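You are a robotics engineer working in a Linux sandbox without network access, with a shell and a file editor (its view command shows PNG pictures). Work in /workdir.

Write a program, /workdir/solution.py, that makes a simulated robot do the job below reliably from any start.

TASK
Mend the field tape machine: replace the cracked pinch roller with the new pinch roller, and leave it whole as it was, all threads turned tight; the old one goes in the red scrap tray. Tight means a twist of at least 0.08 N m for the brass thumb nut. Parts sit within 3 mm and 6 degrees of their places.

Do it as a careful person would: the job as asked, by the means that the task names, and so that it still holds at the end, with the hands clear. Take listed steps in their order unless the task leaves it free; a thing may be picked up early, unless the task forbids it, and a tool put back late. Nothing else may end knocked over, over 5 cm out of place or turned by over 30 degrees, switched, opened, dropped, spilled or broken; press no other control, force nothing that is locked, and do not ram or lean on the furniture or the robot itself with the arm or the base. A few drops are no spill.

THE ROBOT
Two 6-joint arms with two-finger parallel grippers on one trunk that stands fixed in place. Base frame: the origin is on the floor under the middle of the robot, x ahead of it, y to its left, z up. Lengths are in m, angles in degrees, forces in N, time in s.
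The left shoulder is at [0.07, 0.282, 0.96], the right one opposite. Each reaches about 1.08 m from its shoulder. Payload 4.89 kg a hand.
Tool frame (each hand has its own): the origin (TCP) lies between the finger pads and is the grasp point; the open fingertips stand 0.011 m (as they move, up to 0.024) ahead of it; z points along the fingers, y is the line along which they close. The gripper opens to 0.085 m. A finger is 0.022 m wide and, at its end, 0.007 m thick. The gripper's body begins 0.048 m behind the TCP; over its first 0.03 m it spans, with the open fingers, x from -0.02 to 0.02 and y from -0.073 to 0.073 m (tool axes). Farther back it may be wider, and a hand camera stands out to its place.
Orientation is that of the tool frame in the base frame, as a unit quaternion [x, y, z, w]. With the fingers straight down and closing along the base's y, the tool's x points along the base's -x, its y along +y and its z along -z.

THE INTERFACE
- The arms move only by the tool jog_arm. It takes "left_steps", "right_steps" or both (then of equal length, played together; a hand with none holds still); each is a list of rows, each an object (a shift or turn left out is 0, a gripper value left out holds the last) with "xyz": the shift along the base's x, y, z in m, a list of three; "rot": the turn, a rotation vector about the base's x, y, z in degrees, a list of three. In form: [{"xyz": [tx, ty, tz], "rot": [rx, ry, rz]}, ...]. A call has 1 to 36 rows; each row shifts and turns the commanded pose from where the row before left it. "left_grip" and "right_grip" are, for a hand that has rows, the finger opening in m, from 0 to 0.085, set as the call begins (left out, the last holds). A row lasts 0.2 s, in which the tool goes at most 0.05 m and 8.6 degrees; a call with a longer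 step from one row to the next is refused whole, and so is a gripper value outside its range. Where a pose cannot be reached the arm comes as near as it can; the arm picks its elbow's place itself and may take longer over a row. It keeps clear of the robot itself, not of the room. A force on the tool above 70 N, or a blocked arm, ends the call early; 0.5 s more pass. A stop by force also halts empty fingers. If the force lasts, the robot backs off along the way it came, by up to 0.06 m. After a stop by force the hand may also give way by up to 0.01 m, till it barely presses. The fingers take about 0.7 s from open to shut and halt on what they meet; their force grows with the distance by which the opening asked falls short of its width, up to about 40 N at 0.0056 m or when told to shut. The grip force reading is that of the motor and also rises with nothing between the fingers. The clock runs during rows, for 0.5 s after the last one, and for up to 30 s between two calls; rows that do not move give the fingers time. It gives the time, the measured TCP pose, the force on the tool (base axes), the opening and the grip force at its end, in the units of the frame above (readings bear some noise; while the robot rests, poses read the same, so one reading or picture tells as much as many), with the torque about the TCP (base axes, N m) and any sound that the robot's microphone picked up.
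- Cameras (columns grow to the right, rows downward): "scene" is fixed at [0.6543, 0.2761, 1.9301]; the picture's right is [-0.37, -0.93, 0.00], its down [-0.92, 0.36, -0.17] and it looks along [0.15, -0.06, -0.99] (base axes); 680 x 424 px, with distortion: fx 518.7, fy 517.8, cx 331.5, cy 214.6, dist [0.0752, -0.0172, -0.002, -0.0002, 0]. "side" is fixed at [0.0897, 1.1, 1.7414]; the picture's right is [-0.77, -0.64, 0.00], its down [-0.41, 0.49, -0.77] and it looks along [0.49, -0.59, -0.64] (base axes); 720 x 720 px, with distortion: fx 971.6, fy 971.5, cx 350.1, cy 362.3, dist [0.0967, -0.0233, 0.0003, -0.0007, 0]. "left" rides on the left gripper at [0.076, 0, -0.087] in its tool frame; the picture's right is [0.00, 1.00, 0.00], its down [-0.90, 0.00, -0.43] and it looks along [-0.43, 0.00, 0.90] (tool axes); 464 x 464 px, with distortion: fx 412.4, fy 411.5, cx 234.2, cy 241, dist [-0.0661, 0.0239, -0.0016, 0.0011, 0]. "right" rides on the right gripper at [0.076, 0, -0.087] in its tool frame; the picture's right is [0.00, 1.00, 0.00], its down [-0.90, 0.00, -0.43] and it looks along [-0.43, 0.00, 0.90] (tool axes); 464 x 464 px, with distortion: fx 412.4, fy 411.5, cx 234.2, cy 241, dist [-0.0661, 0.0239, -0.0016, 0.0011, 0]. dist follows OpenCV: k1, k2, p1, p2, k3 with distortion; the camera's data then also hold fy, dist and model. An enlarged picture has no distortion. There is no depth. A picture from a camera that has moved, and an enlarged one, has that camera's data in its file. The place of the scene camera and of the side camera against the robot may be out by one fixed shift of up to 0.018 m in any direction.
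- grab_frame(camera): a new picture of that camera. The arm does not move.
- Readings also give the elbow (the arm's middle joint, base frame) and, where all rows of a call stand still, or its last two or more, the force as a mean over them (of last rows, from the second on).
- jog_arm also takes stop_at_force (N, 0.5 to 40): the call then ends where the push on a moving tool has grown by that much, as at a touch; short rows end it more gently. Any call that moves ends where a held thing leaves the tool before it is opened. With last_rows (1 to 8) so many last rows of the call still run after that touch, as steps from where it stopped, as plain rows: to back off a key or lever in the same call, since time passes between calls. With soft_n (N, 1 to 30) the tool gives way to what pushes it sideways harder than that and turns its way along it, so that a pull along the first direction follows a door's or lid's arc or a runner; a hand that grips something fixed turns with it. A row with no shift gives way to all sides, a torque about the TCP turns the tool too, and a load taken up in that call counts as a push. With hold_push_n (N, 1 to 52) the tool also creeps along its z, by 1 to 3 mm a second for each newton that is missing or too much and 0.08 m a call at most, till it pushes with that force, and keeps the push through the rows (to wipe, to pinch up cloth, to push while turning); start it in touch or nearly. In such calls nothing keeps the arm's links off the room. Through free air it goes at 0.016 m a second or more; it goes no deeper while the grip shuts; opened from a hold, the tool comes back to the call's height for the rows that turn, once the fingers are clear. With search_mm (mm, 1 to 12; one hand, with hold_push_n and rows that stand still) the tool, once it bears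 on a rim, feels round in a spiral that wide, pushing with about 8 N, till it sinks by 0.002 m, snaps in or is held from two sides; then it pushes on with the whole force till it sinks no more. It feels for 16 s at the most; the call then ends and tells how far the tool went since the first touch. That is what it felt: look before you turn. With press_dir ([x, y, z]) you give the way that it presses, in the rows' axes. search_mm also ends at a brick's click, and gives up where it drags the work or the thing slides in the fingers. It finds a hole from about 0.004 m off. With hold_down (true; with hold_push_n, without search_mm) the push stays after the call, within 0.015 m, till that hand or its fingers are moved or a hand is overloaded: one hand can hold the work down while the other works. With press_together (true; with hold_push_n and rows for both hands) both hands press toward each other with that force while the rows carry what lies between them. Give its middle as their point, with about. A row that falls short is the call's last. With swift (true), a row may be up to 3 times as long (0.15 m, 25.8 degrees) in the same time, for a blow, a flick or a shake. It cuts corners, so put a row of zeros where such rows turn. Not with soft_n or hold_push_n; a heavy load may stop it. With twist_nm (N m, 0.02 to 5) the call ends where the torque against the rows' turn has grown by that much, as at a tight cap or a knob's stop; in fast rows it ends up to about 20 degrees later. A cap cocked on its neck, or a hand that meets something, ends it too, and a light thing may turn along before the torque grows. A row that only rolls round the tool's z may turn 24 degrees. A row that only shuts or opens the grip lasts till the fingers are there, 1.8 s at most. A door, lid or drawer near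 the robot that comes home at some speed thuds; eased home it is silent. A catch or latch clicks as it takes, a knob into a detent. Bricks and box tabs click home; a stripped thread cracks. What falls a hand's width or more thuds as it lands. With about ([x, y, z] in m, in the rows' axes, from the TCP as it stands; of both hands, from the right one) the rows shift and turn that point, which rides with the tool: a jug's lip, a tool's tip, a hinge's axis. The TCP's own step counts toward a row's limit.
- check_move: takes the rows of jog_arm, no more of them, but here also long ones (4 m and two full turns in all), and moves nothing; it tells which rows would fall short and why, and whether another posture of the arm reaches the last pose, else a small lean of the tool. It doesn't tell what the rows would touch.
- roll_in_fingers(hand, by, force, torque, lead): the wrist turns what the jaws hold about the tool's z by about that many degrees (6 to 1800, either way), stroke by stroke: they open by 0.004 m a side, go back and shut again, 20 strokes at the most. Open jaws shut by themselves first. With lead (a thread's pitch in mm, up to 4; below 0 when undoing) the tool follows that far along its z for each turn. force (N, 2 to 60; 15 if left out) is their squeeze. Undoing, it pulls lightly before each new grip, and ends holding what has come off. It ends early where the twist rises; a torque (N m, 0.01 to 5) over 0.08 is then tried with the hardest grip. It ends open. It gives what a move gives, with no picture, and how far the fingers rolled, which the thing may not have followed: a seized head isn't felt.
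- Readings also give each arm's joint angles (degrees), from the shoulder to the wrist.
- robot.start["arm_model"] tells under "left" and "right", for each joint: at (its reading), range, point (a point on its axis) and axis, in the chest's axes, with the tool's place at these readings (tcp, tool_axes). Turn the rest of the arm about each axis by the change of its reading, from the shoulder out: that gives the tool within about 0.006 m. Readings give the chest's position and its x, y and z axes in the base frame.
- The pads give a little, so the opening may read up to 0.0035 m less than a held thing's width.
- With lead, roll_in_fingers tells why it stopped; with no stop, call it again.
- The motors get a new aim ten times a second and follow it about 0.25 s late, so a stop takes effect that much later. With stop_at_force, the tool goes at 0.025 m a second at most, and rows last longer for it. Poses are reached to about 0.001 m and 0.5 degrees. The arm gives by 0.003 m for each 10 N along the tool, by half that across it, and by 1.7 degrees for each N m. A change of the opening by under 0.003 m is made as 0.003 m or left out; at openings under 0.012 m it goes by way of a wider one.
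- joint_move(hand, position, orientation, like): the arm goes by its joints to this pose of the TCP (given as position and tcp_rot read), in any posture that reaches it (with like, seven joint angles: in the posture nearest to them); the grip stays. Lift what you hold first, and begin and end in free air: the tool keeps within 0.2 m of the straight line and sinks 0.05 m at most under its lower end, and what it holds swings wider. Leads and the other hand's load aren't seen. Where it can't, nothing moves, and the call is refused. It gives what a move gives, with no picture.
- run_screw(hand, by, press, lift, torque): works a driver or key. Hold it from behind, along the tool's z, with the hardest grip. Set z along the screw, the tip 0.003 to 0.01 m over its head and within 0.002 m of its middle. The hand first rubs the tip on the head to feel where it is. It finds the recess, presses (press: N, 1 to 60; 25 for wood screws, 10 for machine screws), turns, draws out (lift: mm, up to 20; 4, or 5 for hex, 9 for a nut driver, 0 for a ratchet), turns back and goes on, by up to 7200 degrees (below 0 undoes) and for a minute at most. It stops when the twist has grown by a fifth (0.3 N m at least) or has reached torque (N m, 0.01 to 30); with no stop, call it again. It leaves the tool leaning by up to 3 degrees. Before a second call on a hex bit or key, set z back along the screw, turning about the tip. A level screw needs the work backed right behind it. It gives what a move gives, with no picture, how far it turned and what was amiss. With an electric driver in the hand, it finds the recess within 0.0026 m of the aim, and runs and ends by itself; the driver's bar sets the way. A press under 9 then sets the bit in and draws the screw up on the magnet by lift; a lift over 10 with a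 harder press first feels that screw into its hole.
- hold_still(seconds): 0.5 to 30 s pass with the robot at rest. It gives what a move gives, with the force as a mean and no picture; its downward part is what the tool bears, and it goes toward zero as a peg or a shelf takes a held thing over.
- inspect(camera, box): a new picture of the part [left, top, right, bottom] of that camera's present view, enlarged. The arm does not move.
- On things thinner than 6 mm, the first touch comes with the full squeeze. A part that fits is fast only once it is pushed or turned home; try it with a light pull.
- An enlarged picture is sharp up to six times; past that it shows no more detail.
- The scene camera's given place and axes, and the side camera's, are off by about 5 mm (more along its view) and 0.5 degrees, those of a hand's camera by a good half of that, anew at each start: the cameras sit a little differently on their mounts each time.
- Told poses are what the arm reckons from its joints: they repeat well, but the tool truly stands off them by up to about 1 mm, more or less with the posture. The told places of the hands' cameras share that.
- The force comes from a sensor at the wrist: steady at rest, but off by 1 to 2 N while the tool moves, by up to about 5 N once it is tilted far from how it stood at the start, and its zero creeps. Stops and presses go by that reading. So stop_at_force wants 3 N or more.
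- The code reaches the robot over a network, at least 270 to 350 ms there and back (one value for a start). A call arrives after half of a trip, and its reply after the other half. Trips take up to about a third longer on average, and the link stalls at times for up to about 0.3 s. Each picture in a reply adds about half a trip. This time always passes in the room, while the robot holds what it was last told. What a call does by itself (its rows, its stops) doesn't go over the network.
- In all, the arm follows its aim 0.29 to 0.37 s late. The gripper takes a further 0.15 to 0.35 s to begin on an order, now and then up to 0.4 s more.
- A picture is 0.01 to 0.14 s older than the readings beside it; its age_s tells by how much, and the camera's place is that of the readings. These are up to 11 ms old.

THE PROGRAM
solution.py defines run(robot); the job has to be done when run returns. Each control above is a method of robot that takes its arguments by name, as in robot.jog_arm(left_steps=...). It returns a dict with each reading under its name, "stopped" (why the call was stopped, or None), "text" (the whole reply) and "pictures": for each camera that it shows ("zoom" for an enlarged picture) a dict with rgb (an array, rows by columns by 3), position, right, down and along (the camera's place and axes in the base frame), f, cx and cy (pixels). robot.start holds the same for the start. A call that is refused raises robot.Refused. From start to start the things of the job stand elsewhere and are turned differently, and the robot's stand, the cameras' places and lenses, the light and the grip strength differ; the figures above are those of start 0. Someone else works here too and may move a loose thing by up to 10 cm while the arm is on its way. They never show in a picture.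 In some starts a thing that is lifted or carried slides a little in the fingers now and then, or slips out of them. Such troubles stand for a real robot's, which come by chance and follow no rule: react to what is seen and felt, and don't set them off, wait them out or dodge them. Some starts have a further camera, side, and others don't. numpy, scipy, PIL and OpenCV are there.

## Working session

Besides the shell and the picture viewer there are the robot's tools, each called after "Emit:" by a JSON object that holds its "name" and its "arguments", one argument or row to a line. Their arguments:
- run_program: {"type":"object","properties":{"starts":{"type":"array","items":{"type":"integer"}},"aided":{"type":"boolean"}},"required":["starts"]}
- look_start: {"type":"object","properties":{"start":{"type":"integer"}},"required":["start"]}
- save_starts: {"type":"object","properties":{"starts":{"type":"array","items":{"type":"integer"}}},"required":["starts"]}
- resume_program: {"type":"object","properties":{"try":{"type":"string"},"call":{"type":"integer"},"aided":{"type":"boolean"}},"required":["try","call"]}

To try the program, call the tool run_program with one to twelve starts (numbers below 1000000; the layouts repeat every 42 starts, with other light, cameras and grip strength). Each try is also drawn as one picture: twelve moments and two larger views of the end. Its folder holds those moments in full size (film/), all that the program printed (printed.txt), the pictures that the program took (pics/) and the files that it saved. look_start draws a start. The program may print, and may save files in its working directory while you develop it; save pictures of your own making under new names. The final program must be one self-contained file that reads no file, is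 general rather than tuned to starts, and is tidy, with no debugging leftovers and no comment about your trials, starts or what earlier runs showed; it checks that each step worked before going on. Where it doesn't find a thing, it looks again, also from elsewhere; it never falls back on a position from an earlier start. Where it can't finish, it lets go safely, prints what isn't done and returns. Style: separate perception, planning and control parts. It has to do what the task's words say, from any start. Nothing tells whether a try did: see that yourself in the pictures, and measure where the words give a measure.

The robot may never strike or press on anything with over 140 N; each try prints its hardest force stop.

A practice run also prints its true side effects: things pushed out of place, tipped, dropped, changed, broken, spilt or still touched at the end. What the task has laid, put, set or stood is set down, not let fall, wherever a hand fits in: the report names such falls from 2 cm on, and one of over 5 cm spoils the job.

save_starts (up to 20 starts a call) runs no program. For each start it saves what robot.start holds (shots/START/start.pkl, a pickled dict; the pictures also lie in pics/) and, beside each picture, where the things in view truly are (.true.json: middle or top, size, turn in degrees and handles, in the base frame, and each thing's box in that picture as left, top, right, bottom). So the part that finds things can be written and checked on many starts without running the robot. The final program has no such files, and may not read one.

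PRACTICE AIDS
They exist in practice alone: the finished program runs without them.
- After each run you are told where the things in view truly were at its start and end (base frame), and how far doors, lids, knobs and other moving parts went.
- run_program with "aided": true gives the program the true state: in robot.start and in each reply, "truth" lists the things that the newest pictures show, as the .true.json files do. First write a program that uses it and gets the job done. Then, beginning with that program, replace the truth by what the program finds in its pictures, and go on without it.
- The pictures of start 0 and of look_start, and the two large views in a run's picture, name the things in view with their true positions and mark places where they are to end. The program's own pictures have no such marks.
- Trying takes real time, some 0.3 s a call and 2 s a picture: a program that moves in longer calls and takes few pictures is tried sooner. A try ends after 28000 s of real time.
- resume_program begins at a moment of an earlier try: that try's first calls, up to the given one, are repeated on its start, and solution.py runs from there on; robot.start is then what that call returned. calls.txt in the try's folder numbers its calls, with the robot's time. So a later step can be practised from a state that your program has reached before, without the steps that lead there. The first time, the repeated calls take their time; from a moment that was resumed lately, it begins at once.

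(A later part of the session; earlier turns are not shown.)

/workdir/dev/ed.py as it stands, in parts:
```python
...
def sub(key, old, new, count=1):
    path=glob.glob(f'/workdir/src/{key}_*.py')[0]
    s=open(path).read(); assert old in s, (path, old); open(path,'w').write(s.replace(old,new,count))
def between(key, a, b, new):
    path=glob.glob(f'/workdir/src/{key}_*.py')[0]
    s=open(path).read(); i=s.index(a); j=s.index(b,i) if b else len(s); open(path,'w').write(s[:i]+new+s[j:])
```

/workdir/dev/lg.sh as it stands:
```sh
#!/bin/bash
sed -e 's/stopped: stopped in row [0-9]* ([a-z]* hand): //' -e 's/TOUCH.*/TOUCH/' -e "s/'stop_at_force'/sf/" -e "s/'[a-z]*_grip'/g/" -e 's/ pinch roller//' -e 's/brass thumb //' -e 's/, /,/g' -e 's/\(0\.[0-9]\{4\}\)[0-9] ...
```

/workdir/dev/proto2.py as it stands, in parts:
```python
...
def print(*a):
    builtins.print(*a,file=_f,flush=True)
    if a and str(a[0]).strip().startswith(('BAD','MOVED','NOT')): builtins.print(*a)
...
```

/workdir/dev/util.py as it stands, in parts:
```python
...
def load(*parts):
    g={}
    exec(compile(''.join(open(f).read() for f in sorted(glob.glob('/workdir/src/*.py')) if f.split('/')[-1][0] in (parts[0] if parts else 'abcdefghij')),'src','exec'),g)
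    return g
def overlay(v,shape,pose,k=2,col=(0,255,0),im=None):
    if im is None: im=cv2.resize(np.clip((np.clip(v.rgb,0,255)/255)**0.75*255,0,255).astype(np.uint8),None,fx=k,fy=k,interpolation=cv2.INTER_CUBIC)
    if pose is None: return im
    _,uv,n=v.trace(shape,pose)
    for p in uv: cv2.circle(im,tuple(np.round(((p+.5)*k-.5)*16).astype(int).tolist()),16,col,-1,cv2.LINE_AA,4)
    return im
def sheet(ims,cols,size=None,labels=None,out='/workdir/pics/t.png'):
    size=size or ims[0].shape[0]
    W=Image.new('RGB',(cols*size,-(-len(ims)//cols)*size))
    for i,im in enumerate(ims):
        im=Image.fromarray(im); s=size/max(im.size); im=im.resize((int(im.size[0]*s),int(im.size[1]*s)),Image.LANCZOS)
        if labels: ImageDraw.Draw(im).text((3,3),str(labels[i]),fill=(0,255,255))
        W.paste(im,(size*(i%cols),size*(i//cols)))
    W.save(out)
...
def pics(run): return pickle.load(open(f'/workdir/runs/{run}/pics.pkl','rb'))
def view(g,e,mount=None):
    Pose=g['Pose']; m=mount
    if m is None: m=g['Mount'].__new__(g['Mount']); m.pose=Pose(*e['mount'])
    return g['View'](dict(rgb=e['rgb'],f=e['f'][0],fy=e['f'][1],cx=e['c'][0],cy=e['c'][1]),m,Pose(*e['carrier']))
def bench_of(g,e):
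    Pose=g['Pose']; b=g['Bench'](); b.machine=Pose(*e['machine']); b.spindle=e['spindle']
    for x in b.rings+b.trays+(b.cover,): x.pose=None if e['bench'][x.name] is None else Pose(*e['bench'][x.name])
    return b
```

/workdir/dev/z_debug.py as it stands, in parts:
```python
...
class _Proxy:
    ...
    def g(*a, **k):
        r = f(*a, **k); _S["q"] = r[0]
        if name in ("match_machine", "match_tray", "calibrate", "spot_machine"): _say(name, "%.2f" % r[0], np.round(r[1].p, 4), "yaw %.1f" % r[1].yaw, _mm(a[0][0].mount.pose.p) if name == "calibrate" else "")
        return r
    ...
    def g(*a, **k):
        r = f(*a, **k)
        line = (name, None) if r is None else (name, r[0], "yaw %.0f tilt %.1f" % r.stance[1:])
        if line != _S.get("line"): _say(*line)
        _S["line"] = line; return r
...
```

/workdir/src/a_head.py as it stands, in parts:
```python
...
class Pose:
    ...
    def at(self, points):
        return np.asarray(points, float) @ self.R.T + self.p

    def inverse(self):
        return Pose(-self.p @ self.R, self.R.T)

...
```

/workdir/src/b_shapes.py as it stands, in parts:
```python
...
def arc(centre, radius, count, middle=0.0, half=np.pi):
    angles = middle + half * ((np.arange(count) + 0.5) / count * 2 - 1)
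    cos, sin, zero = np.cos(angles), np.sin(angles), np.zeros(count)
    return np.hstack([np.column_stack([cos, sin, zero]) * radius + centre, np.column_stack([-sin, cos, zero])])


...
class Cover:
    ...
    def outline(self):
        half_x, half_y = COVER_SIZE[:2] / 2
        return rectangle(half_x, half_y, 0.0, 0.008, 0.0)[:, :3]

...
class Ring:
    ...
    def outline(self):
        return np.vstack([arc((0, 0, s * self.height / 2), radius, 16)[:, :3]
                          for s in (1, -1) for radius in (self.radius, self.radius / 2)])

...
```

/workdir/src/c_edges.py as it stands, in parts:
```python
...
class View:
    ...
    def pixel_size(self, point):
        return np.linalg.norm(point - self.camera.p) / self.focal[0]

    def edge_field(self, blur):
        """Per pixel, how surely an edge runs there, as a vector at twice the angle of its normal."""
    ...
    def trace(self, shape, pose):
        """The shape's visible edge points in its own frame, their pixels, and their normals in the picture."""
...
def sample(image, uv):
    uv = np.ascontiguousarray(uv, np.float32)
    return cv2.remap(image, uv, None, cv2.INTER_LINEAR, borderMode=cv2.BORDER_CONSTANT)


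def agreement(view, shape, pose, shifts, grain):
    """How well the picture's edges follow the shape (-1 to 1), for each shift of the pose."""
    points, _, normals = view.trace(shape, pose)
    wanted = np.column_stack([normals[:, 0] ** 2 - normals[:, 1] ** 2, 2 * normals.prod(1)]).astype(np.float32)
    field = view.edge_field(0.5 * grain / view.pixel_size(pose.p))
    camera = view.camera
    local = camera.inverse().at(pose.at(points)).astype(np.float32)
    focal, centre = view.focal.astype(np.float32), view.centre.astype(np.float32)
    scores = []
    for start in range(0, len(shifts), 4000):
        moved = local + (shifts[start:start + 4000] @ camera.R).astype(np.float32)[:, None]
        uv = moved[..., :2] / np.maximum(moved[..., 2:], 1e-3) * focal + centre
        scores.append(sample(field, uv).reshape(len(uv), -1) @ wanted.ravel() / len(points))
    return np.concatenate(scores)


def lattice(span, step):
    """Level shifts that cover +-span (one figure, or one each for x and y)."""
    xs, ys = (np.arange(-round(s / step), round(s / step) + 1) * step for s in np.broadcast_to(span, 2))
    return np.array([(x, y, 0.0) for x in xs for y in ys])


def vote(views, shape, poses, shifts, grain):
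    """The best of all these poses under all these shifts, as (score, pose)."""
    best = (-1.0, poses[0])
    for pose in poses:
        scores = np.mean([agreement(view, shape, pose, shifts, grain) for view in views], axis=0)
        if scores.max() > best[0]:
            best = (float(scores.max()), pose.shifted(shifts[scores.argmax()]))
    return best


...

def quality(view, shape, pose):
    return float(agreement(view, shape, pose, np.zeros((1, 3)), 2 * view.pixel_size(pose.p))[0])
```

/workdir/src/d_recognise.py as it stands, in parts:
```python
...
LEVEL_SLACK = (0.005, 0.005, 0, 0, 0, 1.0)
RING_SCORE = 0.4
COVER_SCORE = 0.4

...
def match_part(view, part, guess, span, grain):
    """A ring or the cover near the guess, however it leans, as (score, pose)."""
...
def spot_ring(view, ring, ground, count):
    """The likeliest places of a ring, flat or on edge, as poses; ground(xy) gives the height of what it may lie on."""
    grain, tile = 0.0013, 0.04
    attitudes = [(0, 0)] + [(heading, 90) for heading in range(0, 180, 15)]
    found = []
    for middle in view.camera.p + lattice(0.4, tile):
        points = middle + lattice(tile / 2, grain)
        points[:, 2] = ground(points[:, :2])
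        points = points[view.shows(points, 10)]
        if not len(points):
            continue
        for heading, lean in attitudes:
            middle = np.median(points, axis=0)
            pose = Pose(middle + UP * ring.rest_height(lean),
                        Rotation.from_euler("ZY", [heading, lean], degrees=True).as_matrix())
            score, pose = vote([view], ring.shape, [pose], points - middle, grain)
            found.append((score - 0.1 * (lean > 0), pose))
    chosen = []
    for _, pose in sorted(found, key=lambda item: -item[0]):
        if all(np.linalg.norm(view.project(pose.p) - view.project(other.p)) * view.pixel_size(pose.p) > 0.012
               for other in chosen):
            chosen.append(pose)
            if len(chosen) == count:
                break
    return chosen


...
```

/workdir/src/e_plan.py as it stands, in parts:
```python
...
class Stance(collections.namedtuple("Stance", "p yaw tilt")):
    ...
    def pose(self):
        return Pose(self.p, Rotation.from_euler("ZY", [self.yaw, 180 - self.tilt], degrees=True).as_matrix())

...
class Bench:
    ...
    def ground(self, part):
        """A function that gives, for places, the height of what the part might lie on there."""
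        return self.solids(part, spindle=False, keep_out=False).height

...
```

```bash
cd /workdir && cat src/h_job.py dev/z_debug.py dev/z_short.py dev/util.py dev/ed.py
```

```text
# ======================================================================================
# Control: the job
# ======================================================================================

class Job:
    """The repair, step by step."""

    ATTEMPTS = 8
    TIGHT_NM = 0.15

    def __init__(self, robot):
        self.robot = robot
        self.bench = Bench()
        self.arms = {hand: Arm(robot, hand, self.bench) for hand in ("left", "right")}
        self.reaches = {hand: arm.reach for hand, arm in self.arms.items()}
        self.scout = Scout(robot, self.bench, self.arms)
        self.cover_home = None

    def steps(self):
        bench = self.bench
        return [("find the machine", self.scout.find_machine),
                ("find the trays and the new roller", self.scout.survey_desk),
                ("take the cover off", self.take_cover_off),
                ("find the spindle", self.scout.find_spindle),
                ("undo the thumb nut", self.undo_nut),
                ("lay the thumb nut aside", lambda: self.move(bench.nut, "plate")),
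                ("lay the collar aside", lambda: self.move(bench.collar, "plate")),
                ("put the cracked roller in the scrap tray", lambda: self.move(bench.old, "scrap tray")),
                ("fit the new roller", lambda: self.move(bench.new, "spindle")),
                ("fit the collar", lambda: self.move(bench.collar, "spindle")),
                ("fit the thumb nut", lambda: self.move(bench.nut, "spindle")),
                ("tighten the thumb nut", self.tighten_nut),
                ("put the cover back", self.put_cover_back)]

    def persist(self, part, attempt, failure):
        """Repeat the attempt until it returns True, looking for the part whenever it goes astray."""
        for _ in range(self.ATTEMPTS):
            try:
                if attempt():
                    return
            except Mislaid:
                print(f"The {part.name} is not where it should be; looking for it.")
                for arm in self.arms.values():
                    if distance(arm.pose, part.pose) < 0.1:
                        arm.rise(HOVER)
                self.scout.search(part)
        raise Trouble(f"the {part.name} {failure}")

    def approach(self, part, plan):
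        """Bring open fingers round the part, by the grasp that plan() gives after a close look; returns the arm."""
        seen_by = None
        for _ in range(self.ATTEMPTS):
            grasp = plan()
            if grasp is None:
                break
            arm, expected = self.scout.use(grasp.hand), part.pose
            arm.travel(grasp.stance.raised(HOVER), grasp.opening)
            if seen_by is not arm:
                if not self.scout.sight(arm, part, expected):
                    break
                seen_by = arm if much_the_same(expected, part.pose, 0.004) else None
                continue
            arm.descend(grasp.stance.p[2], 7)
            if arm.height < grasp.stance.p[2] + 0.002:
                return arm
            self.bench.snags.append(grasp.stance)
            arm.rise(HOVER)
            seen_by = None
        raise Mislaid

    def pick(self, part, plan):
        """Take hold of the part; returns the arm."""
        arm = self.approach(part, plan)
        if not arm.hold(part):
            arm.release(part)
            raise Mislaid
        return arm

    def carry(self, arm, plan, put):
        """Take the load to where plan() says, allowing for its sliding in the fingers, and put it there.

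        Returns the name of the place.
        """
        part, checked = arm.load, False
        self.scout.check_hold(arm)
        for _ in range(self.ATTEMPTS):
            target = plan()
            if target is None:
                break
            arm.travel(target.stance.raised(target.entry + 0.008))
            if not checked:
                checked = self.scout.check_hold(arm)
            elif put(arm, target):
                arm.release(part)
                if not self.scout.sight(arm, part, part.pose):
                    raise Mislaid
                return target.name
            else:
                self.bench.snags.append(target.stance)
                arm.rise(target.entry + 0.008)
                checked = False
                if not self.bench.over_machine(target.stance.p):
                    self.scout.find_trays()
        raise Trouble(f"the {part.name} can't be put down")

    @staticmethod
    def set_down(arm, target):
        """Lower the load until it stands; returns whether that is at the height foreseen."""
        z = target.stance.p[2]
        return arm.descend(z, 4, beyond=0.005) and arm.height < z + 0.004

    def slide_on(self, arm, target):
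        """Feed the ring onto the spindle and down; returns whether it went all the way."""
        z = target.stance.p[2]
        depth = z + arm.load.free_lift
        arm.descend(z + target.entry, 5, beyond=0.004)
        for force in (8, 20, None):
            if arm.height < z + target.entry - 0.0015:
                arm.descend(depth, 5, beyond=0.003)
                if arm.height < depth + 0.0015:
                    return True
            if force:
                arm.push(force, search_mm=3)
        return False

    def move(self, ring, goal):
        """Bring a ring to the goal, by way of other places where one hold won't do."""
        bench = self.bench

        def put(arm, target):
            return self.slide_on(arm, target) if target.name == "spindle" else self.set_down(arm, target)

        def attempt():
            arm = next((arm for arm in self.arms.values() if arm.load is ring), None)
            arm = arm or self.pick(ring, lambda: plan_pickup(bench, self.reaches, ring, goal))
            arm.rise(bench.lift_off(ring), 0.004)
            reached = self.carry(arm, lambda: plan_carry(bench, self.reaches, arm.hand, ring, arm.held, goal), put)
            return reached == goal and bench.has_arrived(ring, goal)

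        self.persist(ring, attempt, f"didn't get to the {goal}")

    def undo_nut(self):
        nut = self.bench.nut

        def attempt():
            if not self.bench.on_spindle(nut):
                return True
            arm = self.approach(nut, lambda: plan_turning(self.bench))
            held = arm.pose.inverse() @ nut.pose
            if "come off" not in arm.roll(-1):
                arm.release(nut)
                return False
            nut.pose = arm.pose @ held
            if not arm.hold(nut):
                raise Mislaid
            return True

        self.persist(nut, attempt, "won't come off")

    def tighten_nut(self):
        bench, nut = self.bench, self.bench.nut

        def attempt():
            if not bench.on_spindle(nut):
                self.move(nut, "spindle")
            arm = self.approach(nut, lambda: plan_turning(bench))
            tight = "torque asked" in arm.roll(1, torque=self.TIGHT_NM)
            arm.release(nut)
            if not self.scout.sight(arm, nut, nut.pose):
                raise Mislaid
            if tight and bench.above_seat(nut) > 0.0015:
                self.undo_nut()
                self.move(nut, "spindle")
                return False
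            return tight

        self.persist(nut, attempt, "won't turn tight")

    def lift_cover(self):
        """Take the cover and lift it clear; returns the arm."""
        cover = self.bench.cover
        arm = self.pick(cover, lambda: plan_cover_grasp(cover))
        if self.cover_home is None:
            self.scout.check_hold(arm)
            self.cover_home = cover.pose
        arm.rise(0.016, 0.002)
        arm.rise(self.bench.lift_off(cover))
        return arm

    def take_cover_off(self):
        bench = self.bench
        parked = bench.machine @ COVER_PARKED

        def attempt():
            arm = self.lift_cover()
            self.carry(arm, lambda: plan_cover_setdown(bench, arm.held, parked), self.set_down)
            return much_the_same(parked, bench.cover.pose, 0.006)

        self.persist(bench.cover, attempt, "won't come off")

    def put_cover_back(self):
        bench = self.bench

        def put(arm, target):
            z = target.stance.p[2]
            arm.descend(z, 5, beyond=0.004)
            if arm.height > z + 0.003:
                arm.push(12, search_mm=3)
            return arm.height < z + 0.003

        def attempt():
            arm = self.lift_cover()
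            self.carry(arm, lambda: plan_cover_setdown(bench, arm.held, self.cover_home), put)
            return much_the_same(self.cover_home, bench.cover.pose, 0.004) and self.press_cover_home()

        self.persist(bench.cover, attempt, "won't go back on")

    def press_cover_home(self):
        """Press on the cover until it stands as low as it did at first; returns whether it does."""
        arm, top = self.arms["left"], self.bench.machine.p[2] + COVER_SIZE[2]
        self.scout.touch_cover(0.004)
        for force in (20, 35, 50):
            arm.push(force)
            if "snap" in arm.reading["text"]:
                break
        return self.scout.touch_cover(0.004) < top + 0.0007

    def withdraw(self):
        """Set down whatever is still held, and take the hands away."""
        for arm in self.arms.values():
            try:
                part = arm.load
                if part is not None:
                    arm.descend(arm.height - 0.02, 4, beyond=0.25)
                    arm.release(part)
                if self.bench.machine is not None:
                    arm.rest()
            except (Trouble, Mislaid, self.robot.Refused):
                print(f"The {arm.hand} hand could not be taken clear.")


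def run(robot):
    job = Job(robot)
    to_do = job.steps()
    try:
        while to_do:
            to_do[0][1]()
            to_do.pop(0)
        print("The new pinch roller is fitted, the machine is whole and the cracked roller is in the scrap tray.")
    except (Trouble, robot.Refused) as trouble:
        print(f"Stopped because {trouble}. Not done: {', '.join(name for name, _ in to_do)}.")
    job.withdraw()


# ---------------------------------------------------------------- development wrapper
import pickle as _pickle, traceback as _tb, time as _time
_log = open("log.txt", "w"); _PICS = []; _T = {}; _S = {"t": 0, "job": None, "carries": 0}
def _say(*a): print("%6.1f" % _S["t"], *a, file=_log, flush=True)
def _mm(v): return np.round(np.asarray(v) * 1000, 1).tolist()
class _Proxy:
    def __init__(s, r): s.r = r; s.start = r.start; s.Refused = r.Refused; s.truth(r.start); s.fmax = 0
    def truth(s, rep):
        _S["seen"] = {t["name"]: t for t in rep.get("truth", [])}; _T.update(_S["seen"])
    def __getattr__(s, name):
        def call(**kw):
            if name == "jog_arm" and _HOOK: 
                rep = _HOOK(s.r, kw)
                if rep is not None: return rep
            rep = getattr(s.r, name)(**kw)
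            if "t" in rep: _S["t"] = rep["t"]
            if rep.get("pictures"): s.truth(rep)
            if name in ("jog_arm", "roll_in_fingers"):
                h = kw.get("hand") or ("left" if "left_steps" in kw else "right")
                extra = {k: v for k, v in kw.items() if not k.endswith("steps") and k != "press_dir"}
                notes = [l[:150] for l in rep["text"].split("\n") if l and not l.startswith(("t:", "left_", "right_", "chest", "left joints", "right joints", "truth"))]
                if extra or notes:
                    _say(" ", h[0], name[:4], extra, rep[h + "_position"], "F", rep[h + "_contact_force"], "op", rep[h + "_opening"], *[n.replace("the force on the tool changed by as much as was asked", "TOUCH")[:110] for n in notes])
            return rep
        return call
_HOOK = None
_look = Arm.look
def _l(self, point=None):
    v = _look(self, point)
    _PICS.append(dict(t=_S["t"], hand=self.hand, rgb=np.clip(v.rgb, 0, 255).astype(np.uint8), f=v.focal, c=v.centre, carrier=(v.carrier.p, v.carrier.R), mount=(v.mount.pose.p, v.mount.pose.R), point=point, truth=_S["seen"], op=self.opening,
                      load=self.load and self.load.name, bench={x.name: None if x.pose is None else (x.pose.p, x.pose.R) for x in self.bench.rings + self.bench.trays + (self.bench.cover,)}, machine=(self.bench.machine.p, self.bench.machine.R), spindle=self.bench.spindle))
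    return v
Arm.look = _l
_sight = Scout.sight
def _s(self, arm, part, guess):
    _S["q"] = None
    ok = _sight(self, arm, part, guess); t = _S["seen"].get(part.name)
    _PICS[-1].update(part=part.name, guess=(guess.p, guess.R), ok=ok)
    out = ["sight", "#%d" % (len(_PICS) - 1), arm.hand[0], part.name, "held" if arm.load else "", "q %.2f" % _S["q"], "OK" if ok else "MISSED", "guess", _mm(self.bench.machine.inverse().at(guess.p))]
    if ok:
        out += ["shift", _mm(part.pose.p - guess.p), "lean %.1f" % part.pose.lean]
        if t: out += ["err", _mm(part.pose.at(UP * 0.0225 * (part is self.bench.cover)) - t["centre"]), "tilt", t["tilt"]]
    elif t: out += ["truly", _mm(self.bench.machine.inverse().at(t["centre"])), t["tilt"]]
    _say(*out); return ok
Scout.sight = _s
def _wrapq(name):
    f = globals()[name]
    def g(*a, **k):
        r = f(*a, **k); _S["q"] = r[0]
        if name in ("match_machine", "match_tray", "calibrate", "spot_machine"): _say(name, "%.2f" % r[0], np.round(r[1].p, 4), "yaw %.1f" % r[1].yaw, _mm(a[0][0].mount.pose.p) if name == "calibrate" else "")
        return r
    globals()[name] = g
for _n in ("match_part", "match_on_spindle", "match_machine", "match_tray", "calibrate", "spot_machine"): _wrapq(_n)
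def _wrapp(name):
    f = globals()[name]
    def g(*a, **k):
        r = f(*a, **k)
        line = (name, None) if r is None else (name, r[0], "yaw %.0f tilt %.1f" % r.stance[1:])
        if line != _S.get("line"): _say(*line)
        _S["line"] = line; return r
    globals()[name] = g
for _n in ("plan_pickup", "plan_carry"): _wrapp(_n)
_steps = Job.steps
def _st(self):
    _S["job"] = self
    def w(n, f):
        def g(): _say("==", n); f()
        return n, g
    return [w(n, f) for n, f in _pick_steps(self, _steps(self))]
def _pick_steps(job, steps): return steps
Job.steps = _st
_run = run
def run(robot):
    t0 = _time.time()
    try: _run(_Proxy(robot))
    except Exception: print(_tb.format_exc()[-1200:])
    finally:
        _pickle.dump(_PICS, open("pics.pkl", "wb")); print("t", _S["t"], "pictures", len(_PICS), "real %.0f" % (_time.time() - t0))
def _pick_steps(job, steps): return steps[:2]
import sys,pickle,glob,json,numpy as np,cv2
from PIL import Image,ImageDraw
def load(*parts):
    g={}
    exec(compile(''.join(open(f).read() for f in sorted(glob.glob('/workdir/src/*.py')) if f.split('/')[-1][0] in (parts[0] if parts else 'abcdefghij')),'src','exec'),g)
    return g
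def overlay(v,shape,pose,k=2,col=(0,255,0),im=None):
    if im is None: im=cv2.resize(np.clip((np.clip(v.rgb,0,255)/255)**0.75*255,0,255).astype(np.uint8),None,fx=k,fy=k,interpolation=cv2.INTER_CUBIC)
    if pose is None: return im
    _,uv,n=v.trace(shape,pose)
    for p in uv: cv2.circle(im,tuple(np.round(((p+.5)*k-.5)*16).astype(int).tolist()),16,col,-1,cv2.LINE_AA,4)
    return im
def sheet(ims,cols,size=None,labels=None,out='/workdir/pics/t.png'):
    size=size or ims[0].shape[0]
    W=Image.new('RGB',(cols*size,-(-len(ims)//cols)*size))
    for i,im in enumerate(ims):
        im=Image.fromarray(im); s=size/max(im.size); im=im.resize((int(im.size[0]*s),int(im.size[1]*s)),Image.LANCZOS)
        if labels: ImageDraw.Draw(im).text((3,3),str(labels[i]),fill=(0,255,255))
        W.paste(im,(size*(i%cols),size*(i//cols)))
    W.save(out)
RUNS=['014_start1','014_start2']+[f'015_start{k}' for k in range(3,13)]
def log(run): return pickle.load(open(f'/workdir/runs/{run}/log.pkl','rb'))
def truthof(L,name):
    for e in L:
        for t in e['truth']:
            if t['name']==name: return t
def setup(g,run):
    Pose,Rotation,Mount,View=g['Pose'],g['Rotation'],g['Mount'],g['View']
    tool=lambda e: Pose(e['p'],Rotation.from_quat(e['q']).as_matrix())
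    L=log(run); es=L[:3]
    m=Mount(es[0]['pic'],tool(es[0])); vs=[View(e['pic'],m,tool(e)) for e in es]; c=truthof(L,'head cover')['centre']
    p=Pose.level([c[0],c[1],0.83]); s,p=g['vote'](vs[:1],g['CLOSED_MACHINE'],[p],g['lattice'](0.012,0.001),0.002)
    p=g['fit'](vs,g['CLOSED_MACHINE'],p,(.01,.01,0,0,0,1),(.008,.005,.003,.002,.001,.001),(.003,.003,.003,.3,.3,.3))
    return L,m,p,tool
def pics(run): return pickle.load(open(f'/workdir/runs/{run}/pics.pkl','rb'))
def view(g,e,mount=None):
    Pose=g['Pose']; m=mount
    if m is None: m=g['Mount'].__new__(g['Mount']); m.pose=Pose(*e['mount'])
    return g['View'](dict(rgb=e['rgb'],f=e['f'][0],fy=e['f'][1],cx=e['c'][0],cy=e['c'][1]),m,Pose(*e['carrier']))
def bench_of(g,e):
    Pose=g['Pose']; b=g['Bench'](); b.machine=Pose(*e['machine']); b.spindle=e['spindle']
    for x in b.rings+b.trays+(b.cover,): x.pose=None if e['bench'][x.name] is None else Pose(*e['bench'][x.name])
    return b
import glob
def sub(key, old, new, count=1):
    path=glob.glob(f'/workdir/src/{key}_*.py')[0]
    s=open(path).read(); assert old in s, (path, old); open(path,'w').write(s.replace(old,new,count))
def between(key, a, b, new):
    path=glob.glob(f'/workdir/src/{key}_*.py')[0]
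    s=open(path).read(); i=s.index(a); j=s.index(b,i) if b else len(s); open(path,'w').write(s[:i]+new+s[j:])
```

```bash
cd /workdir && for s in 3 13 14 25 61 64 69 76; do echo == $s; dev/lg.sh 017_start$s | grep -i "calibrate\|sight"; done
```

```text
== 3
  32.5 calibrate 0.58 [0.8115 0.2552 0.8296] yaw 0.3 [74.3,1.8,-85.2]
  55.2 calibrate 0.72 [ 0.8624 -0.0045  0.7546] yaw -3.6 [75.0,1.2,-81.9]
  66.9 sight #8 r new  q 0.89 OK guess [45.4,-301.2,-62.0] shift [-0.1,-0.4,0.0] lean 0.0 err [1.4,-0.2,-0.4] tilt 0
== 13
  32.1 calibrate 0.52 [0.8611 0.1554 0.8296] yaw -0.1 [74.9,0.0,-89.3]
  55.4 calibrate 0.73 [ 0.9108 -0.1121  0.7546] yaw -5.7 [74.7,-0.6,-80.7]
  67.3 sight #8 r new  q 0.95 OK guess [66.4,-263.3,-62.0] shift [0.6,-0.1,0.0] lean 0.0 err [0.8,-0.1,-0.4] tilt 0
== 14
  33.0 calibrate 0.56 [0.8614 0.3049 0.8298] yaw -0.5 [74.1,-0.8,-82.2]
  56.4 calibrate 0.69 [0.9113 0.0418 0.7548] yaw 7.6 [76.6,0.4,-84.0]
  68.1 sight #8 r new  q 0.92 OK guess [122.2,-265.4,-62.0] shift [0.7,0.1,0.0] lean 0.0 err [1.2,0.6,-0.2] tilt 0
== 25
  33.9 calibrate 0.57 [0.8616 0.2051 0.8306] yaw -0.1 [77.4,-0.5,-83.7]
  57.1 calibrate 0.74 [ 0.9155 -0.0603  0.7556] yaw -0.1 [75.8,-0.2,-86.2]
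  69.0 sight #8 r new  q 0.66 OK guess [95.9,-413.4,-58.5] shift [12.4,-8.9,-4.0] lean 89.5 err [179.1,-416.4,6.1] tilt 0
== 61
  32.4 calibrate 0.55 [0.862  0.3033 0.8304] yaw -0.4 [76.9,1.8,-85.2]
  55.6 calibrate 0.66 [0.9159 0.0401 0.7554] yaw -0.3 [74.5,-0.5,-87.3]
  67.2 sight #8 r new  q 0.85 OK guess [131.1,-285.7,-62.0] shift [1.4,0.3,0.0] lean 0.0 err [0.4,-0.1,0.4] tilt 0
== 64
  31.4 calibrate 0.58 [0.8615 0.1543 0.8299] yaw -0.4 [76.6,-1.1,-89.1]
  54.5 calibrate 0.76 [ 0.9076 -0.1208  0.7549] yaw 2.4 [77.0,0.6,-95.3]
  66.2 sight #8 r new  q 0.97 OK guess [89.9,-317.3,-62.0] shift [-0.1,0.4,0.0] lean 0.0 err [0.3,-1.2,-0.1] tilt 0
== 69
  30.5 calibrate 0.52 [0.7113 0.1554 0.8302] yaw -0.3 [79.5,0.3,-91.6]
  52.6 calibrate 0.73 [ 0.7499 -0.0999  0.7552] yaw 1.6 [76.0,0.9,-87.9]
  64.3 sight #8 r new  q 0.94 OK guess [118.9,-311.1,-62.0] shift [0.7,0.7,0.0] lean 0.0 err [0.3,0.4,0.2] tilt 0
== 76
  32.5 calibrate 0.52 [0.8611 0.255  0.83  ] yaw 0.1 [75.5,-0.6,-86.9]
  55.9 calibrate 0.81 [ 0.901  -0.0182  0.755 ] yaw -1.1 [77.9,1.9,-92.9]
  67.7 sight #8 r new  q 0.92 OK guess [109.2,-277.5,-62.0] shift [0.8,0.8,0.0] lean 0.0 err [0.6,-0.5,-0.0] tilt 0
```

```bash
cd /workdir && cat dev/t11.py dev/t10.py; dev/lg.sh 017_start25 | tail -12; python - <<'E'
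import sys; sys.path.insert(0,'dev')
from util import *
G=load('abcdefgh'); P=pics('017_start25')
ims=[]
for e in P[6:]:
    v=view(G,e); b=bench_of(G,e)
    ims.append(overlay(v,None,None,k=1))
sheet(ims,3,460)
E
```

```text
sys_path=__import__('sys').path.insert(0,'/workdir/dev')
from util import *
import time
G=load("abcdefgh"); globals().update(G)
np.set_printoptions(suppress=True,linewidth=200)
for run in RUNS:
    L,m,p,tool=setup(G,run)
    b=Bench(); b.place_machine(p)
    e=[e for e in L if e['tag']=='r0'][0]; mr=Mount(e['pic'],tool(e)); v=View(e['pic'],mr,tool(e))
    t0=time.time(); o=[]
    for tr in b.trays:
        s,tr.pose=match_tray(v,tr,p@Pose(TRAY_AREA)); o.append(round(s,2))
    t1=time.time()
    gs=spot_ring(v,b.new,b.ground(b.new),4); c=np.array(truthof(L,'new pinch roller')['centre'])
    print(run[4:],o,'%.1fs %.1fs'%(t1-t0,time.time()-t1),[(int(1000*np.linalg.norm(g.p-c)),int(g.lean),round(match_part(v,b.new,g,.008,.0008)[0],2)) for g in gs])
    if run in RUNS[:2]:
        e=[e for e in L if e['tag']=='open'][0]; v=View(e['pic'],m,tool(e)); b.cover.pose=p@COVER_PARKED
        for r in b.rings:
            keep=r.pose; r.pose=None
            gs=spot_ring(v,r,b.ground(r),4); r.pose=keep
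            print('   ',r.name,[(np.round(p.inverse().at(g.p)*1000).astype(int).tolist(),int(g.lean),round(match_part(v,r,g,.008,.0008)[0],2)) for g in gs])
        t0=time.time(); g=list(spot_cover(v,b.cover,p,0.83)); print('   cover',[(np.round(p.inverse().at(x.p)*1000).astype(int).tolist(),round(x.yaw),locate_cover(v,b.cover,x) is not None) for x in g],time.time()-t0)
# ring / cover recognition on recorded close-ups
sys_path=__import__('sys').path.insert(0,'/workdir/dev')
from util import *
import time
G=load("abcdefgh"); globals().update(G)
np.set_printoptions(suppress=True,linewidth=200)
rng=np.random.default_rng(0)
for run in RUNS:
    L,m,p,tool=setup(G,run)
    b=Bench(); b.place_machine(p); t=truthof(L,'spare roller tray'); b.spare.pose=Pose.level([*t['centre'][:2],.755],t['yaw']+90); b.scrap.pose=Pose(p.at((0.054,-0.415,DESK)))
    for r in b.rings: r.pose=None
    b.cover.pose=None
    R={r.name:r for r in b.rings}; mr=None
    for e in L:
        tag=e['tag']; name=tag.split(' ',1)[-1]
        if e['hand']=='right':
            if mr is None:
                mr=Mount(e['pic'],tool(e)); v=View(e['pic'],mr,tool(e)); _,q=vote([v],b.spare.shape,[b.spare.pose],lattice(.012,.001),.002); fit([v],b.spare.shape,q.shifted(b.spare.pose.p-q.p),(.0005,.0005,0,0,0,1),(.006,.004,.002,.001),MOUNT_SLACK)
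        v=View(e['pic'],m if e['hand']=='left' else mr,tool(e))
        T={t['name']:t for t in e['truth']}
        if name in R and name in T:
            r=R[name]; c=np.array(T[name]['centre']); g=Pose(c+rng.normal(0,.0015,3))
            inhand=tag.split()[0] in('lifted','carried','above')
            t0=time.time()
            if not inhand and np.linalg.norm((c-b.spindle)[:2])<.004: s,q=match_on_spindle(v,r,b.spindle)
            else:
                s,q=match_part(v,r,g,.008,.0008)
                if not inhand: q=settle_ring(v,r,q,b.ground(r)(q.p[None])[0])
            print(run[4:],e['hand'][0],tag[:20].ljust(20),'%.2f'%s,np.round((q.p-c)*1000,1),'lean %.1f/%d'%(q.lean,T[name]['tilt']),'warm %.2f'%warmth(v,r,q),'%.1fs'%(time.time()-t0))
        if (name=='head cover' or tag.startswith('parked')) and 'head cover' in T and run in RUNS[:4]:
            t=T['head cover']; c=np.array(t['centre'])-[0,0,.0225]; g=Pose.level(c+rng.normal(0,.002,3),t['yaw']+90+2)
            _,q=vote([v],Cover.shape,turned(g,range(-8,9,2)),lattice(.02,.002),.003); s,q=match_part(v,Cover,q,.004,.002)
            print(run[4:],tag[:20].ljust(22),'%.2f'%s,np.round((q.at(UP*.045)-c-UP*.045)*1000,1),'lean %.1f/%d'%(q.lean,t['tilt']),'yaw %.1f'%wrap(q.yaw-t['yaw']-90),'held',np.round(tool(e).inverse().at(q.at(UP*.045))*1000,1))
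   0.0 spot_machine 0.65 [0.858 0.21  0.83 ] yaw 0.0 
  11.0 match_machine 0.71 [0.8625 0.2068 0.834 ] yaw -0.1 
  28.4   l jog_ {g: 0.0} [0.8619,0.2068,0.9231] F [0.2,-0.2,0.5] op 0.0
  33.9   l jog_ {sf: 3.5} [0.8619,0.2066,0.8998] F [0.1,0.0,1.6] op 0.0 stopped in row 23 (left hand): TOUCH
  33.9 calibrate 0.57 [0.8616 0.2051 0.8306] yaw -0.1 [77.4,-0.5,-83.7]
  33.9 == find the trays and the new roller
  44.1 match_tray 0.93 [ 0.9146 -0.0588  0.7556] yaw -0.1 
  44.1 match_tray 0.79 [ 0.9134 -0.2061  0.7556] yaw -0.1 
  57.1 calibrate 0.74 [ 0.9155 -0.0603  0.7556] yaw -0.1 [75.8,-0.2,-86.2]
  62.0 match_tray 0.93 [ 0.9153 -0.0608  0.7556] yaw -0.3 
  62.0 match_tray 0.79 [ 0.9159 -0.2078  0.7556] yaw -0.4 
  69.0 sight #8 r new  q 0.66 OK guess [95.9,-413.4,-58.5] shift [12.4,-8.9,-4.0] lean 89.5 err [179.1,-416.4,6.1] tilt 0
```

View /workdir/pics/t.png

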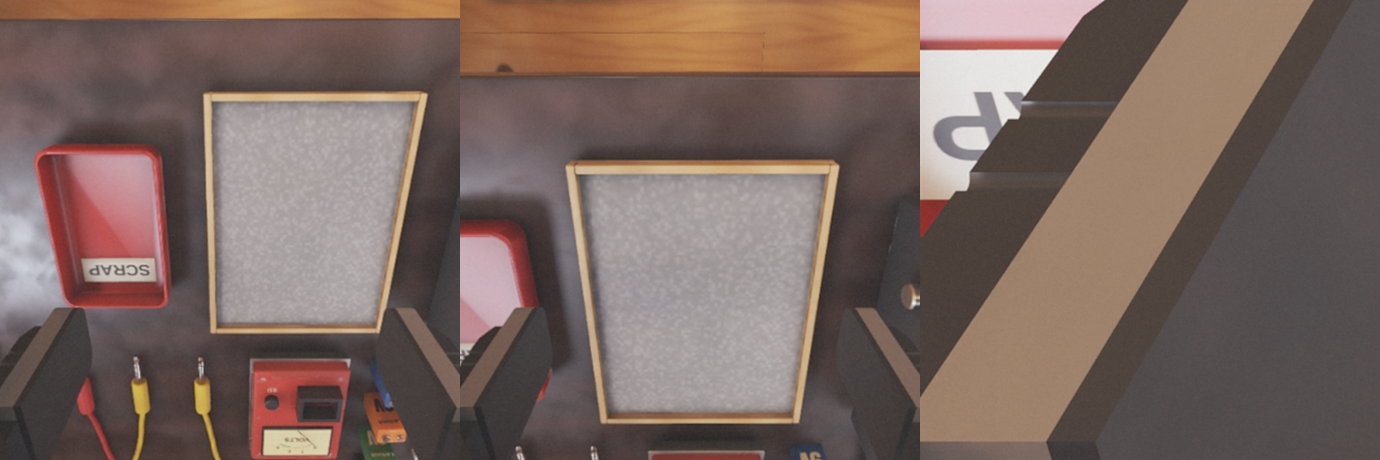

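```bash
cd /workdir && python - <<'E'
import sys; sys.path.insert(0,'dev')
from ed import *
between('c','def agreement(','def lattice(','''def side_shares(uv, normals, sides):
    """How much each edge point counts toward each of so many sides of an outline."""
    if sides == 1:
        return np.full((len(uv), 1), 1 / len(uv))
    outward = normals * np.sign(((uv - uv.mean(axis=0)) * normals).sum(axis=1, keepdims=True))
    shares = np.maximum(outward @ arc((0, 0, 0), 1, sides)[:, :2].T, 0) ** 6 + 1e-6
    return shares / shares.sum(axis=0)


def agreement(view, shape, pose, shifts, grain, sides=1):
    """How well the picture's edges follow the shape (-1 to 1) on the worst of its sides, for each shift of the pose."""
    points, uv, normals = view.trace(shape, pose)
    wanted = np.column_stack([normals[:, 0] ** 2 - normals[:, 1] ** 2, 2 * normals.prod(1)])
    wanted = (wanted[..., None] * side_shares(uv, normals, sides)[:, None]).reshape(-1, sides).astype(np.float32)
    field = view.edge_field(0.5 * grain / view.pixel_size(pose.p))
    camera = view.camera
    local = camera.inverse().at(pose.at(points)).astype(np.float32)
    focal, centre = view.focal.astype(np.float32), view.centre.astype(np.float32)
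    scores = []
    for start in range(0, len(shifts), 4000):
        moved = local + (shifts[start:start + 4000] @ camera.R).astype(np.float32)[:, None]
        uv = moved[..., :2] / np.maximum(moved[..., 2:], 1e-3) * focal + centre
        scores.append((sample(field, uv).reshape(len(uv), -1) @ wanted).min(axis=1))
    return np.concatenate(scores)


''')
sub('c','def vote(views, shape, poses, shifts, grain):','def vote(views, shape, poses, shifts, grain, sides=1):')
sub('c','agreement(view, shape, pose, shifts, grain) for view','agreement(view, shape, pose, shifts, grain, sides) for view')
sub('c','''def quality(view, shape, pose):
    return float(agreement(view, shape, pose, np.zeros((1, 3)), 2 * view.pixel_size(pose.p))[0])''','''def quality(view, shape, pose, sides=1):
    return float(agreement(view, shape, pose, np.zeros((1, 3)), 2 * view.pixel_size(pose.p), sides)[0])''')
sub('d','''points - middle, grain)
            found.append((score - 0.1 * (lean > 0), pose))''','''points - middle, grain, ALL_SIDES)
            found.append((score, pose))''')
sub('d','RING_SCORE = 0.4\n','ALL_SIDES = 8\nRING_SCORE = 0.4\n')
E
cat > dev/t12.py <<'E'
# wide search on recorded whole views: candidates with their scores
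sys_path=__import__('sys').path.insert(0,'/workdir/dev')
from util import *
import time,sys
G=load("abcdefgh"); globals().update(G)
for run in sys.argv[1:]:
    P=pics(run)
    for i,e in enumerate(P):
        if e['point'] is not None or i<7: continue
        v=view(G,e); b=bench_of(G,e)
        if v.camera.p[2]<0.95: continue
        for r in (b.nut,b.new):
            r.pose=None; t=e['truth'].get(r.name); t0=time.time()
            gs=spot_ring(v,r,b.ground(r),4)
            print(run[4:],i,r.name[:5],'seen' if t else '-   ',[(int(1000*np.linalg.norm(g.p-t['centre'])) if t else np.round(b.machine.inverse().at(g.p)*1000).astype(int).tolist(),int(g.lean),round(float(agreement(v,r.shape,g,np.zeros((1,3)),.0013,8)[0]),2),round(quality(v,r.shape,match_part(v,r,g,.003,.0008)[1],8),2)) for g in gs],'%.1f'%(time.time()-t0))
E
python dev/t12.py 017_start25 017_start3 017_start13 016_start0 016_start21 | cut -c1-230
```

```text
start25 7 brass -    [([55, -386, -62], 89, 0.16, 0.03), ([-13, -212, -60], 90, 0.08, -0.18), ([-102, -116, -826], 0, 0.11, 0.11), ([120, -305, -60], 89, 0.09, -0.03)] 5.2
start25 7 new p seen [(347, 89, 0.1, -0.12), (337, 89, 0.06, -0.16), (320, 89, 0.09, 0.11), (215, 90, 0.07, -0.03)] 6.4
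start3 7 brass -    [([48, -305, -60], 89, 0.37, 0.23), ([57, -388, -62], 89, 0.14, -0.06), ([42, -286, -60], 89, 0.02, 0.07), ([-111, -119, -820], 90, 0.11, -0.04)] 5.1
start3 7 new p seen [(1, 0, 0.82, 0.89), (22, 90, 0.14, 0.15), (14, 90, 0.08, 0.09), (83, 90, 0.08, -0.25)] 6.3
start13 7 brass -    [([70, -266, -60], 90, 0.35, 0.47), ([53, -247, -60], 89, 0.15, -0.07), ([57, -387, -62], 89, 0.15, -0.02), ([-45, -191, -66], 89, 0.07, -0.68)] 5.2
start13 7 new p seen [(0, 0, 0.88, 0.91), (11, 89, 0.26, 0.55), (21, 90, 0.05, 0.06), (775, 90, 0.09, 0.04)] 6.2
start0 7 brass -    [([-3, -268, -64], 0, 0.3, 0.4), ([-6, -251, -60], 89, 0.18, 0.06), ([-7, -288, -60], 89, 0.11, 0.0), ([-24, -328, -60], 89, 0.07, -0.06)] 5.3
start0 7 new p seen [(0, 0, 0.75, 0.73), (13, 90, 0.17, 0.17), (31, 89, 0.12, 0.04), (45, 90, 0.13, 0.13)] 6.4
start0 9 brass -    [([-223, 165, -825], 0, 0.45, 0.28), ([-223, 217, -825], 0, 0.33, 0.09), ([-52, 169, -66], 90, 0.29, 0.26), ([-417, 166, -825], 0, 0.27, 0.12)] 6.8
start0 9 new p seen [(901, 0, 0.41, 0.33), (1015, 90, 0.23, 0.36), (477, 0, 0.2, 0.03), (902, 89, 0.19, -0.03)] 8.2
start0 11 brass -    [([-383, 142, -825], 0, 0.32, 0.16), ([-409, 270, -820], 90, 0.25, 0.31), ([-384, 262, -820], 89, 0.23, -0.14), ([-418, 166, -825], 0, 0.24, 0.05)] 6.1
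start0 11 new p seen [(469, 90, 0.29, 0.0), (1015, 90, 0.24, 0.28), (966, 90, -0.27, 0.15), (505, 90, 0.19, 0.19)] 6.7
start0 12 brass -    [([280, -30, -66], 90, 0.28, 0.1), ([272, -43, -66], 90, 0.26, 0.16), ([143, 137, 9], 89, 0.2, 0.08), ([231, -93, -66], 89, 0.16, -0.01)] 4.3
start0 12 new p seen [(342, 89, 0.22, 0.1), (313, 89, 0.21, 0.15), (439, 90, 0.2, 0.13), (348, 89, 0.21, 0.24)] 5.1
start0 13 brass -    [([293, 11, -70], 0, 0.39, 0.38), ([277, -50, -66], 90, 0.26, 0.07), ([215, 172, -70], 0, 0.22, 0.24), ([375, 136, -70], 0, 0.2, 0.15)] 4.0
start0 13 new p seen [(411, 90, 0.41, 0.53), (552, 89, 0.19, -0.19), (342, 89, 0.2, 0.08), (495, 89, 0.13, 0.04)] 5.1
start0 53 brass seen [(318, 0, 0.38, 0.33), (257, 90, 0.26, 0.28), (323, 89, 0.25, -0.02), (317, 0, 0.22, 0.24)] 4.0
start0 53 new p seen [(312, 90, 0.37, 0.47), (317, 89, 0.25, 0.17), (248, 89, 0.22, 0.07), (312, 89, 0.16, 0.01)] 5.0
start0 54 brass seen [(293, 90, 0.24, 0.15), (317, 0, 0.24, 0.23), (299, 90, 0.23, 0.18), (255, 90, 0.19, 0.26)] 3.9
start0 54 new p seen [(248, 89, 0.27, 0.17), (227, 90, 0.16, 0.23), (317, 89, 0.23, 0.06), (249, 89, 0.19, 0.24)] 6.2
start0 55 brass seen [(955, 0, 0.29, 0.51), (134, 90, 0.05, 0.34), (962, 89, 0.28, -0.2), (947, 89, 0.26, 0.07)] 6.6
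start0 55 new p seen [(934, 0, 0.38, 0.13), (976, 90, 0.29, 0.33), (384, 90, 0.23, 0.08), (949, 89, 0.21, 0.1)] 6.8
start0 56 brass seen [(995, 89, 0.38, 0.39), (975, 0, 0.3, 0.15), (236, 90, 0.24, 0.19), (135, 0, 0.24, 0.24)] 5.6
start0 56 new p seen [(950, 90, 0.27, -0.25), (978, 0, 0.27, 0.2), (405, 90, 0.24, 0.1), (256, 90, 0.22, -0.38)] 6.6
start21 7 brass -    [([14, -327, -64], 0, 0.45, 0.55), ([47, -383, -62], 89, 0.2, -0.07), ([13, -307, -60], 90, 0.17, 0.05), ([63, -401, -62], 90, 0.15, -0.01)] 4.3
start21 7 new p seen [(1, 0, 0.89, 0.94), (58, 89, 0.02, 0.01), (53, 90, 0.08, -0.19), (120, 89, 0.07, 0.0)] 5.3
start21 9 brass -    [([-208, 219, -820], 90, 0.36, 0.45), ([-209, 163, -824], 0, 0.34, 0.41), ([120, 172, -66], 90, 0.25, 0.23), ([-417, 165, -824], 0, 0.22, 0.06)] 5.2
start21 9 new p seen [(929, 0, 0.29, 0.22), (951, 90, 0.26, 0.01), (1049, 90, 0.2, -0.15), (1000, 89, 0.18, 0.16)] 6.6
start21 11 brass -    [([-301, 267, -824], 0, 0.37, 0.26), ([-385, 142, -824], 0, 0.35, 0.41), ([-382, 195, -820], 89, 0.29, 0.14), ([-420, 167, -824], 0, 0.29, -0.08)] 5.5
start21 11 new p seen [(1010, 0, 0.29, 0.35), (999, 89, 0.26, 0.11), (973, 0, 0.27, 0.39), (1052, 90, 0.28, 0.31)] 7.2
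start21 12 brass -    [([304, 206, -66], 90, 0.18, 0.15), ([296, -62, -66], 89, 0.14, 0.17), ([213, 170, -70], 0, 0.15, 0.13), ([237, 154, -66], 90, 0.15, -0.19)] 4.7
start21 12 new p seen [(340, 89, 0.2, 0.12), (357, 89, 0.19, 0.02), (383, 89, 0.15, 0.03), (486, 90, 0.08, 0.09)] 6.2
start21 13 brass -    [([292, 11, -70], 0, 0.25, 0.29), ([232, -28, -66], 90, 0.18, 0.24), ([213, 170, -70], 0, 0.16, 0.2), ([256, -11, -66], 90, 0.15, -0.15)] 4.8
start21 13 new p seen [(439, 90, 0.31, 0.43), (538, 90, 0.12, -0.08), (376, 0, 0.16, 0.16), (427, 89, 0.17, 0.12)] 5.8
start21 31 brass -    [([9, -323, -50], 0, 0.5, 0.5), ([31, -270, -64], 0, 0.41, 0.25), ([90, -434, -62], 90, 0.31, 0.27), ([241, -180, -66], 90, 0.24, 0.34)] 6.7
start21 31 new p seen [(0, 0, 0.88, 0.88), (55, 0, 0.71, 0.71), (222, 90, 0.42, 0.15), (235, 90, 0.26, 0.25)] 8.4
start21 32 brass -    [([9, -323, -46], 90, 0.41, 0.47), ([33, -272, -64], 0, 0.36, 0.31), ([17, -253, -60], 89, 0.13, 0.21), ([-1, -302, -60], 89, 0.08, 0.2)] 4.9
start21 32 new p seen [(1, 0, 0.89, 0.92), (55, 0, 0.72, 0.79), (70, 89, 0.14, 0.12), (61, 90, 0.1, -0.17)] 5.5
start21 61 brass seen [(316, 0, 0.36, 0.29), (257, 90, 0.2, 0.15), (121, 90, 0.2, 0.11), (324, 89, 0.15, 0.06)] 5.2
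start21 61 new p seen [(312, 90, 0.29, 0.43), (305, 89, 0.17, -0.06), (307, 89, 0.15, 0.01), (247, 89, 0.17, 0.18)] 5.8
start21 62 brass seen [(404, 90, 0.18, 0.19), (323, 90, 0.18, -0.12), (318, 0, 0.17, 0.2), (291, 90, 0.16, -0.04)] 5.1
start21 62 new p seen [(247, 89, 0.2, 0.12), (390, 0, 0.18, 0.19), (308, 89, 0.15, 0.05), (307, 0, 0.13, 0.12)] 6.6
start21 63 brass seen [(956, 0, 0.44, 0.43), (962, 0, 0.26, 0.22), (981, 90, 0.26, -0.12), (947, 90, 0.21, 0.14)] 5.9
start21 63 new p seen [(935, 0, 0.35, 0.46), (943, 89, 0.21, -0.11), (938, 90, 0.24, 0.13), (941, 0, 0.23, 0.37)] 7.6
start21 64 brass seen [(269, 90, 0.14, -0.11), (901, 0, 0.28, 0.27), (909, 0, 0.25, 0.14), (974, 0, 0.27, 0.02)] 5.9
start21 64 new p seen [(887, 0, 0.27, 0.21), (976, 90, 0.23, 0.35), (880, 0, 0.17, 0.3), (144, 90, 0.14, -0.22)] 7.2
```

```bash
cd /workdir && python - <<'E'
import sys; sys.path.insert(0,'dev')
from util import *
G=load('abcdefgh'); globals().update(G)
ims=[];lab=[]
for run,idx in (('016_start0',(0,9,11,12)),('016_start21',(0,13,61,63))):
  P=pics(run)
  for i in idx:
    e=P[i]; v=view(G,e); b=bench_of(G,e)
    ims.append(overlay(v,b.cover.shape,b.cover.pose,k=1)); lab.append('%d %.2f %.2f'%(i,quality(v,b.cover.shape,b.cover.pose),quality(v,b.cover.shape,b.cover.pose,8)))
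sheet(ims,4,400,lab)
E
```

```text
(no output)
```

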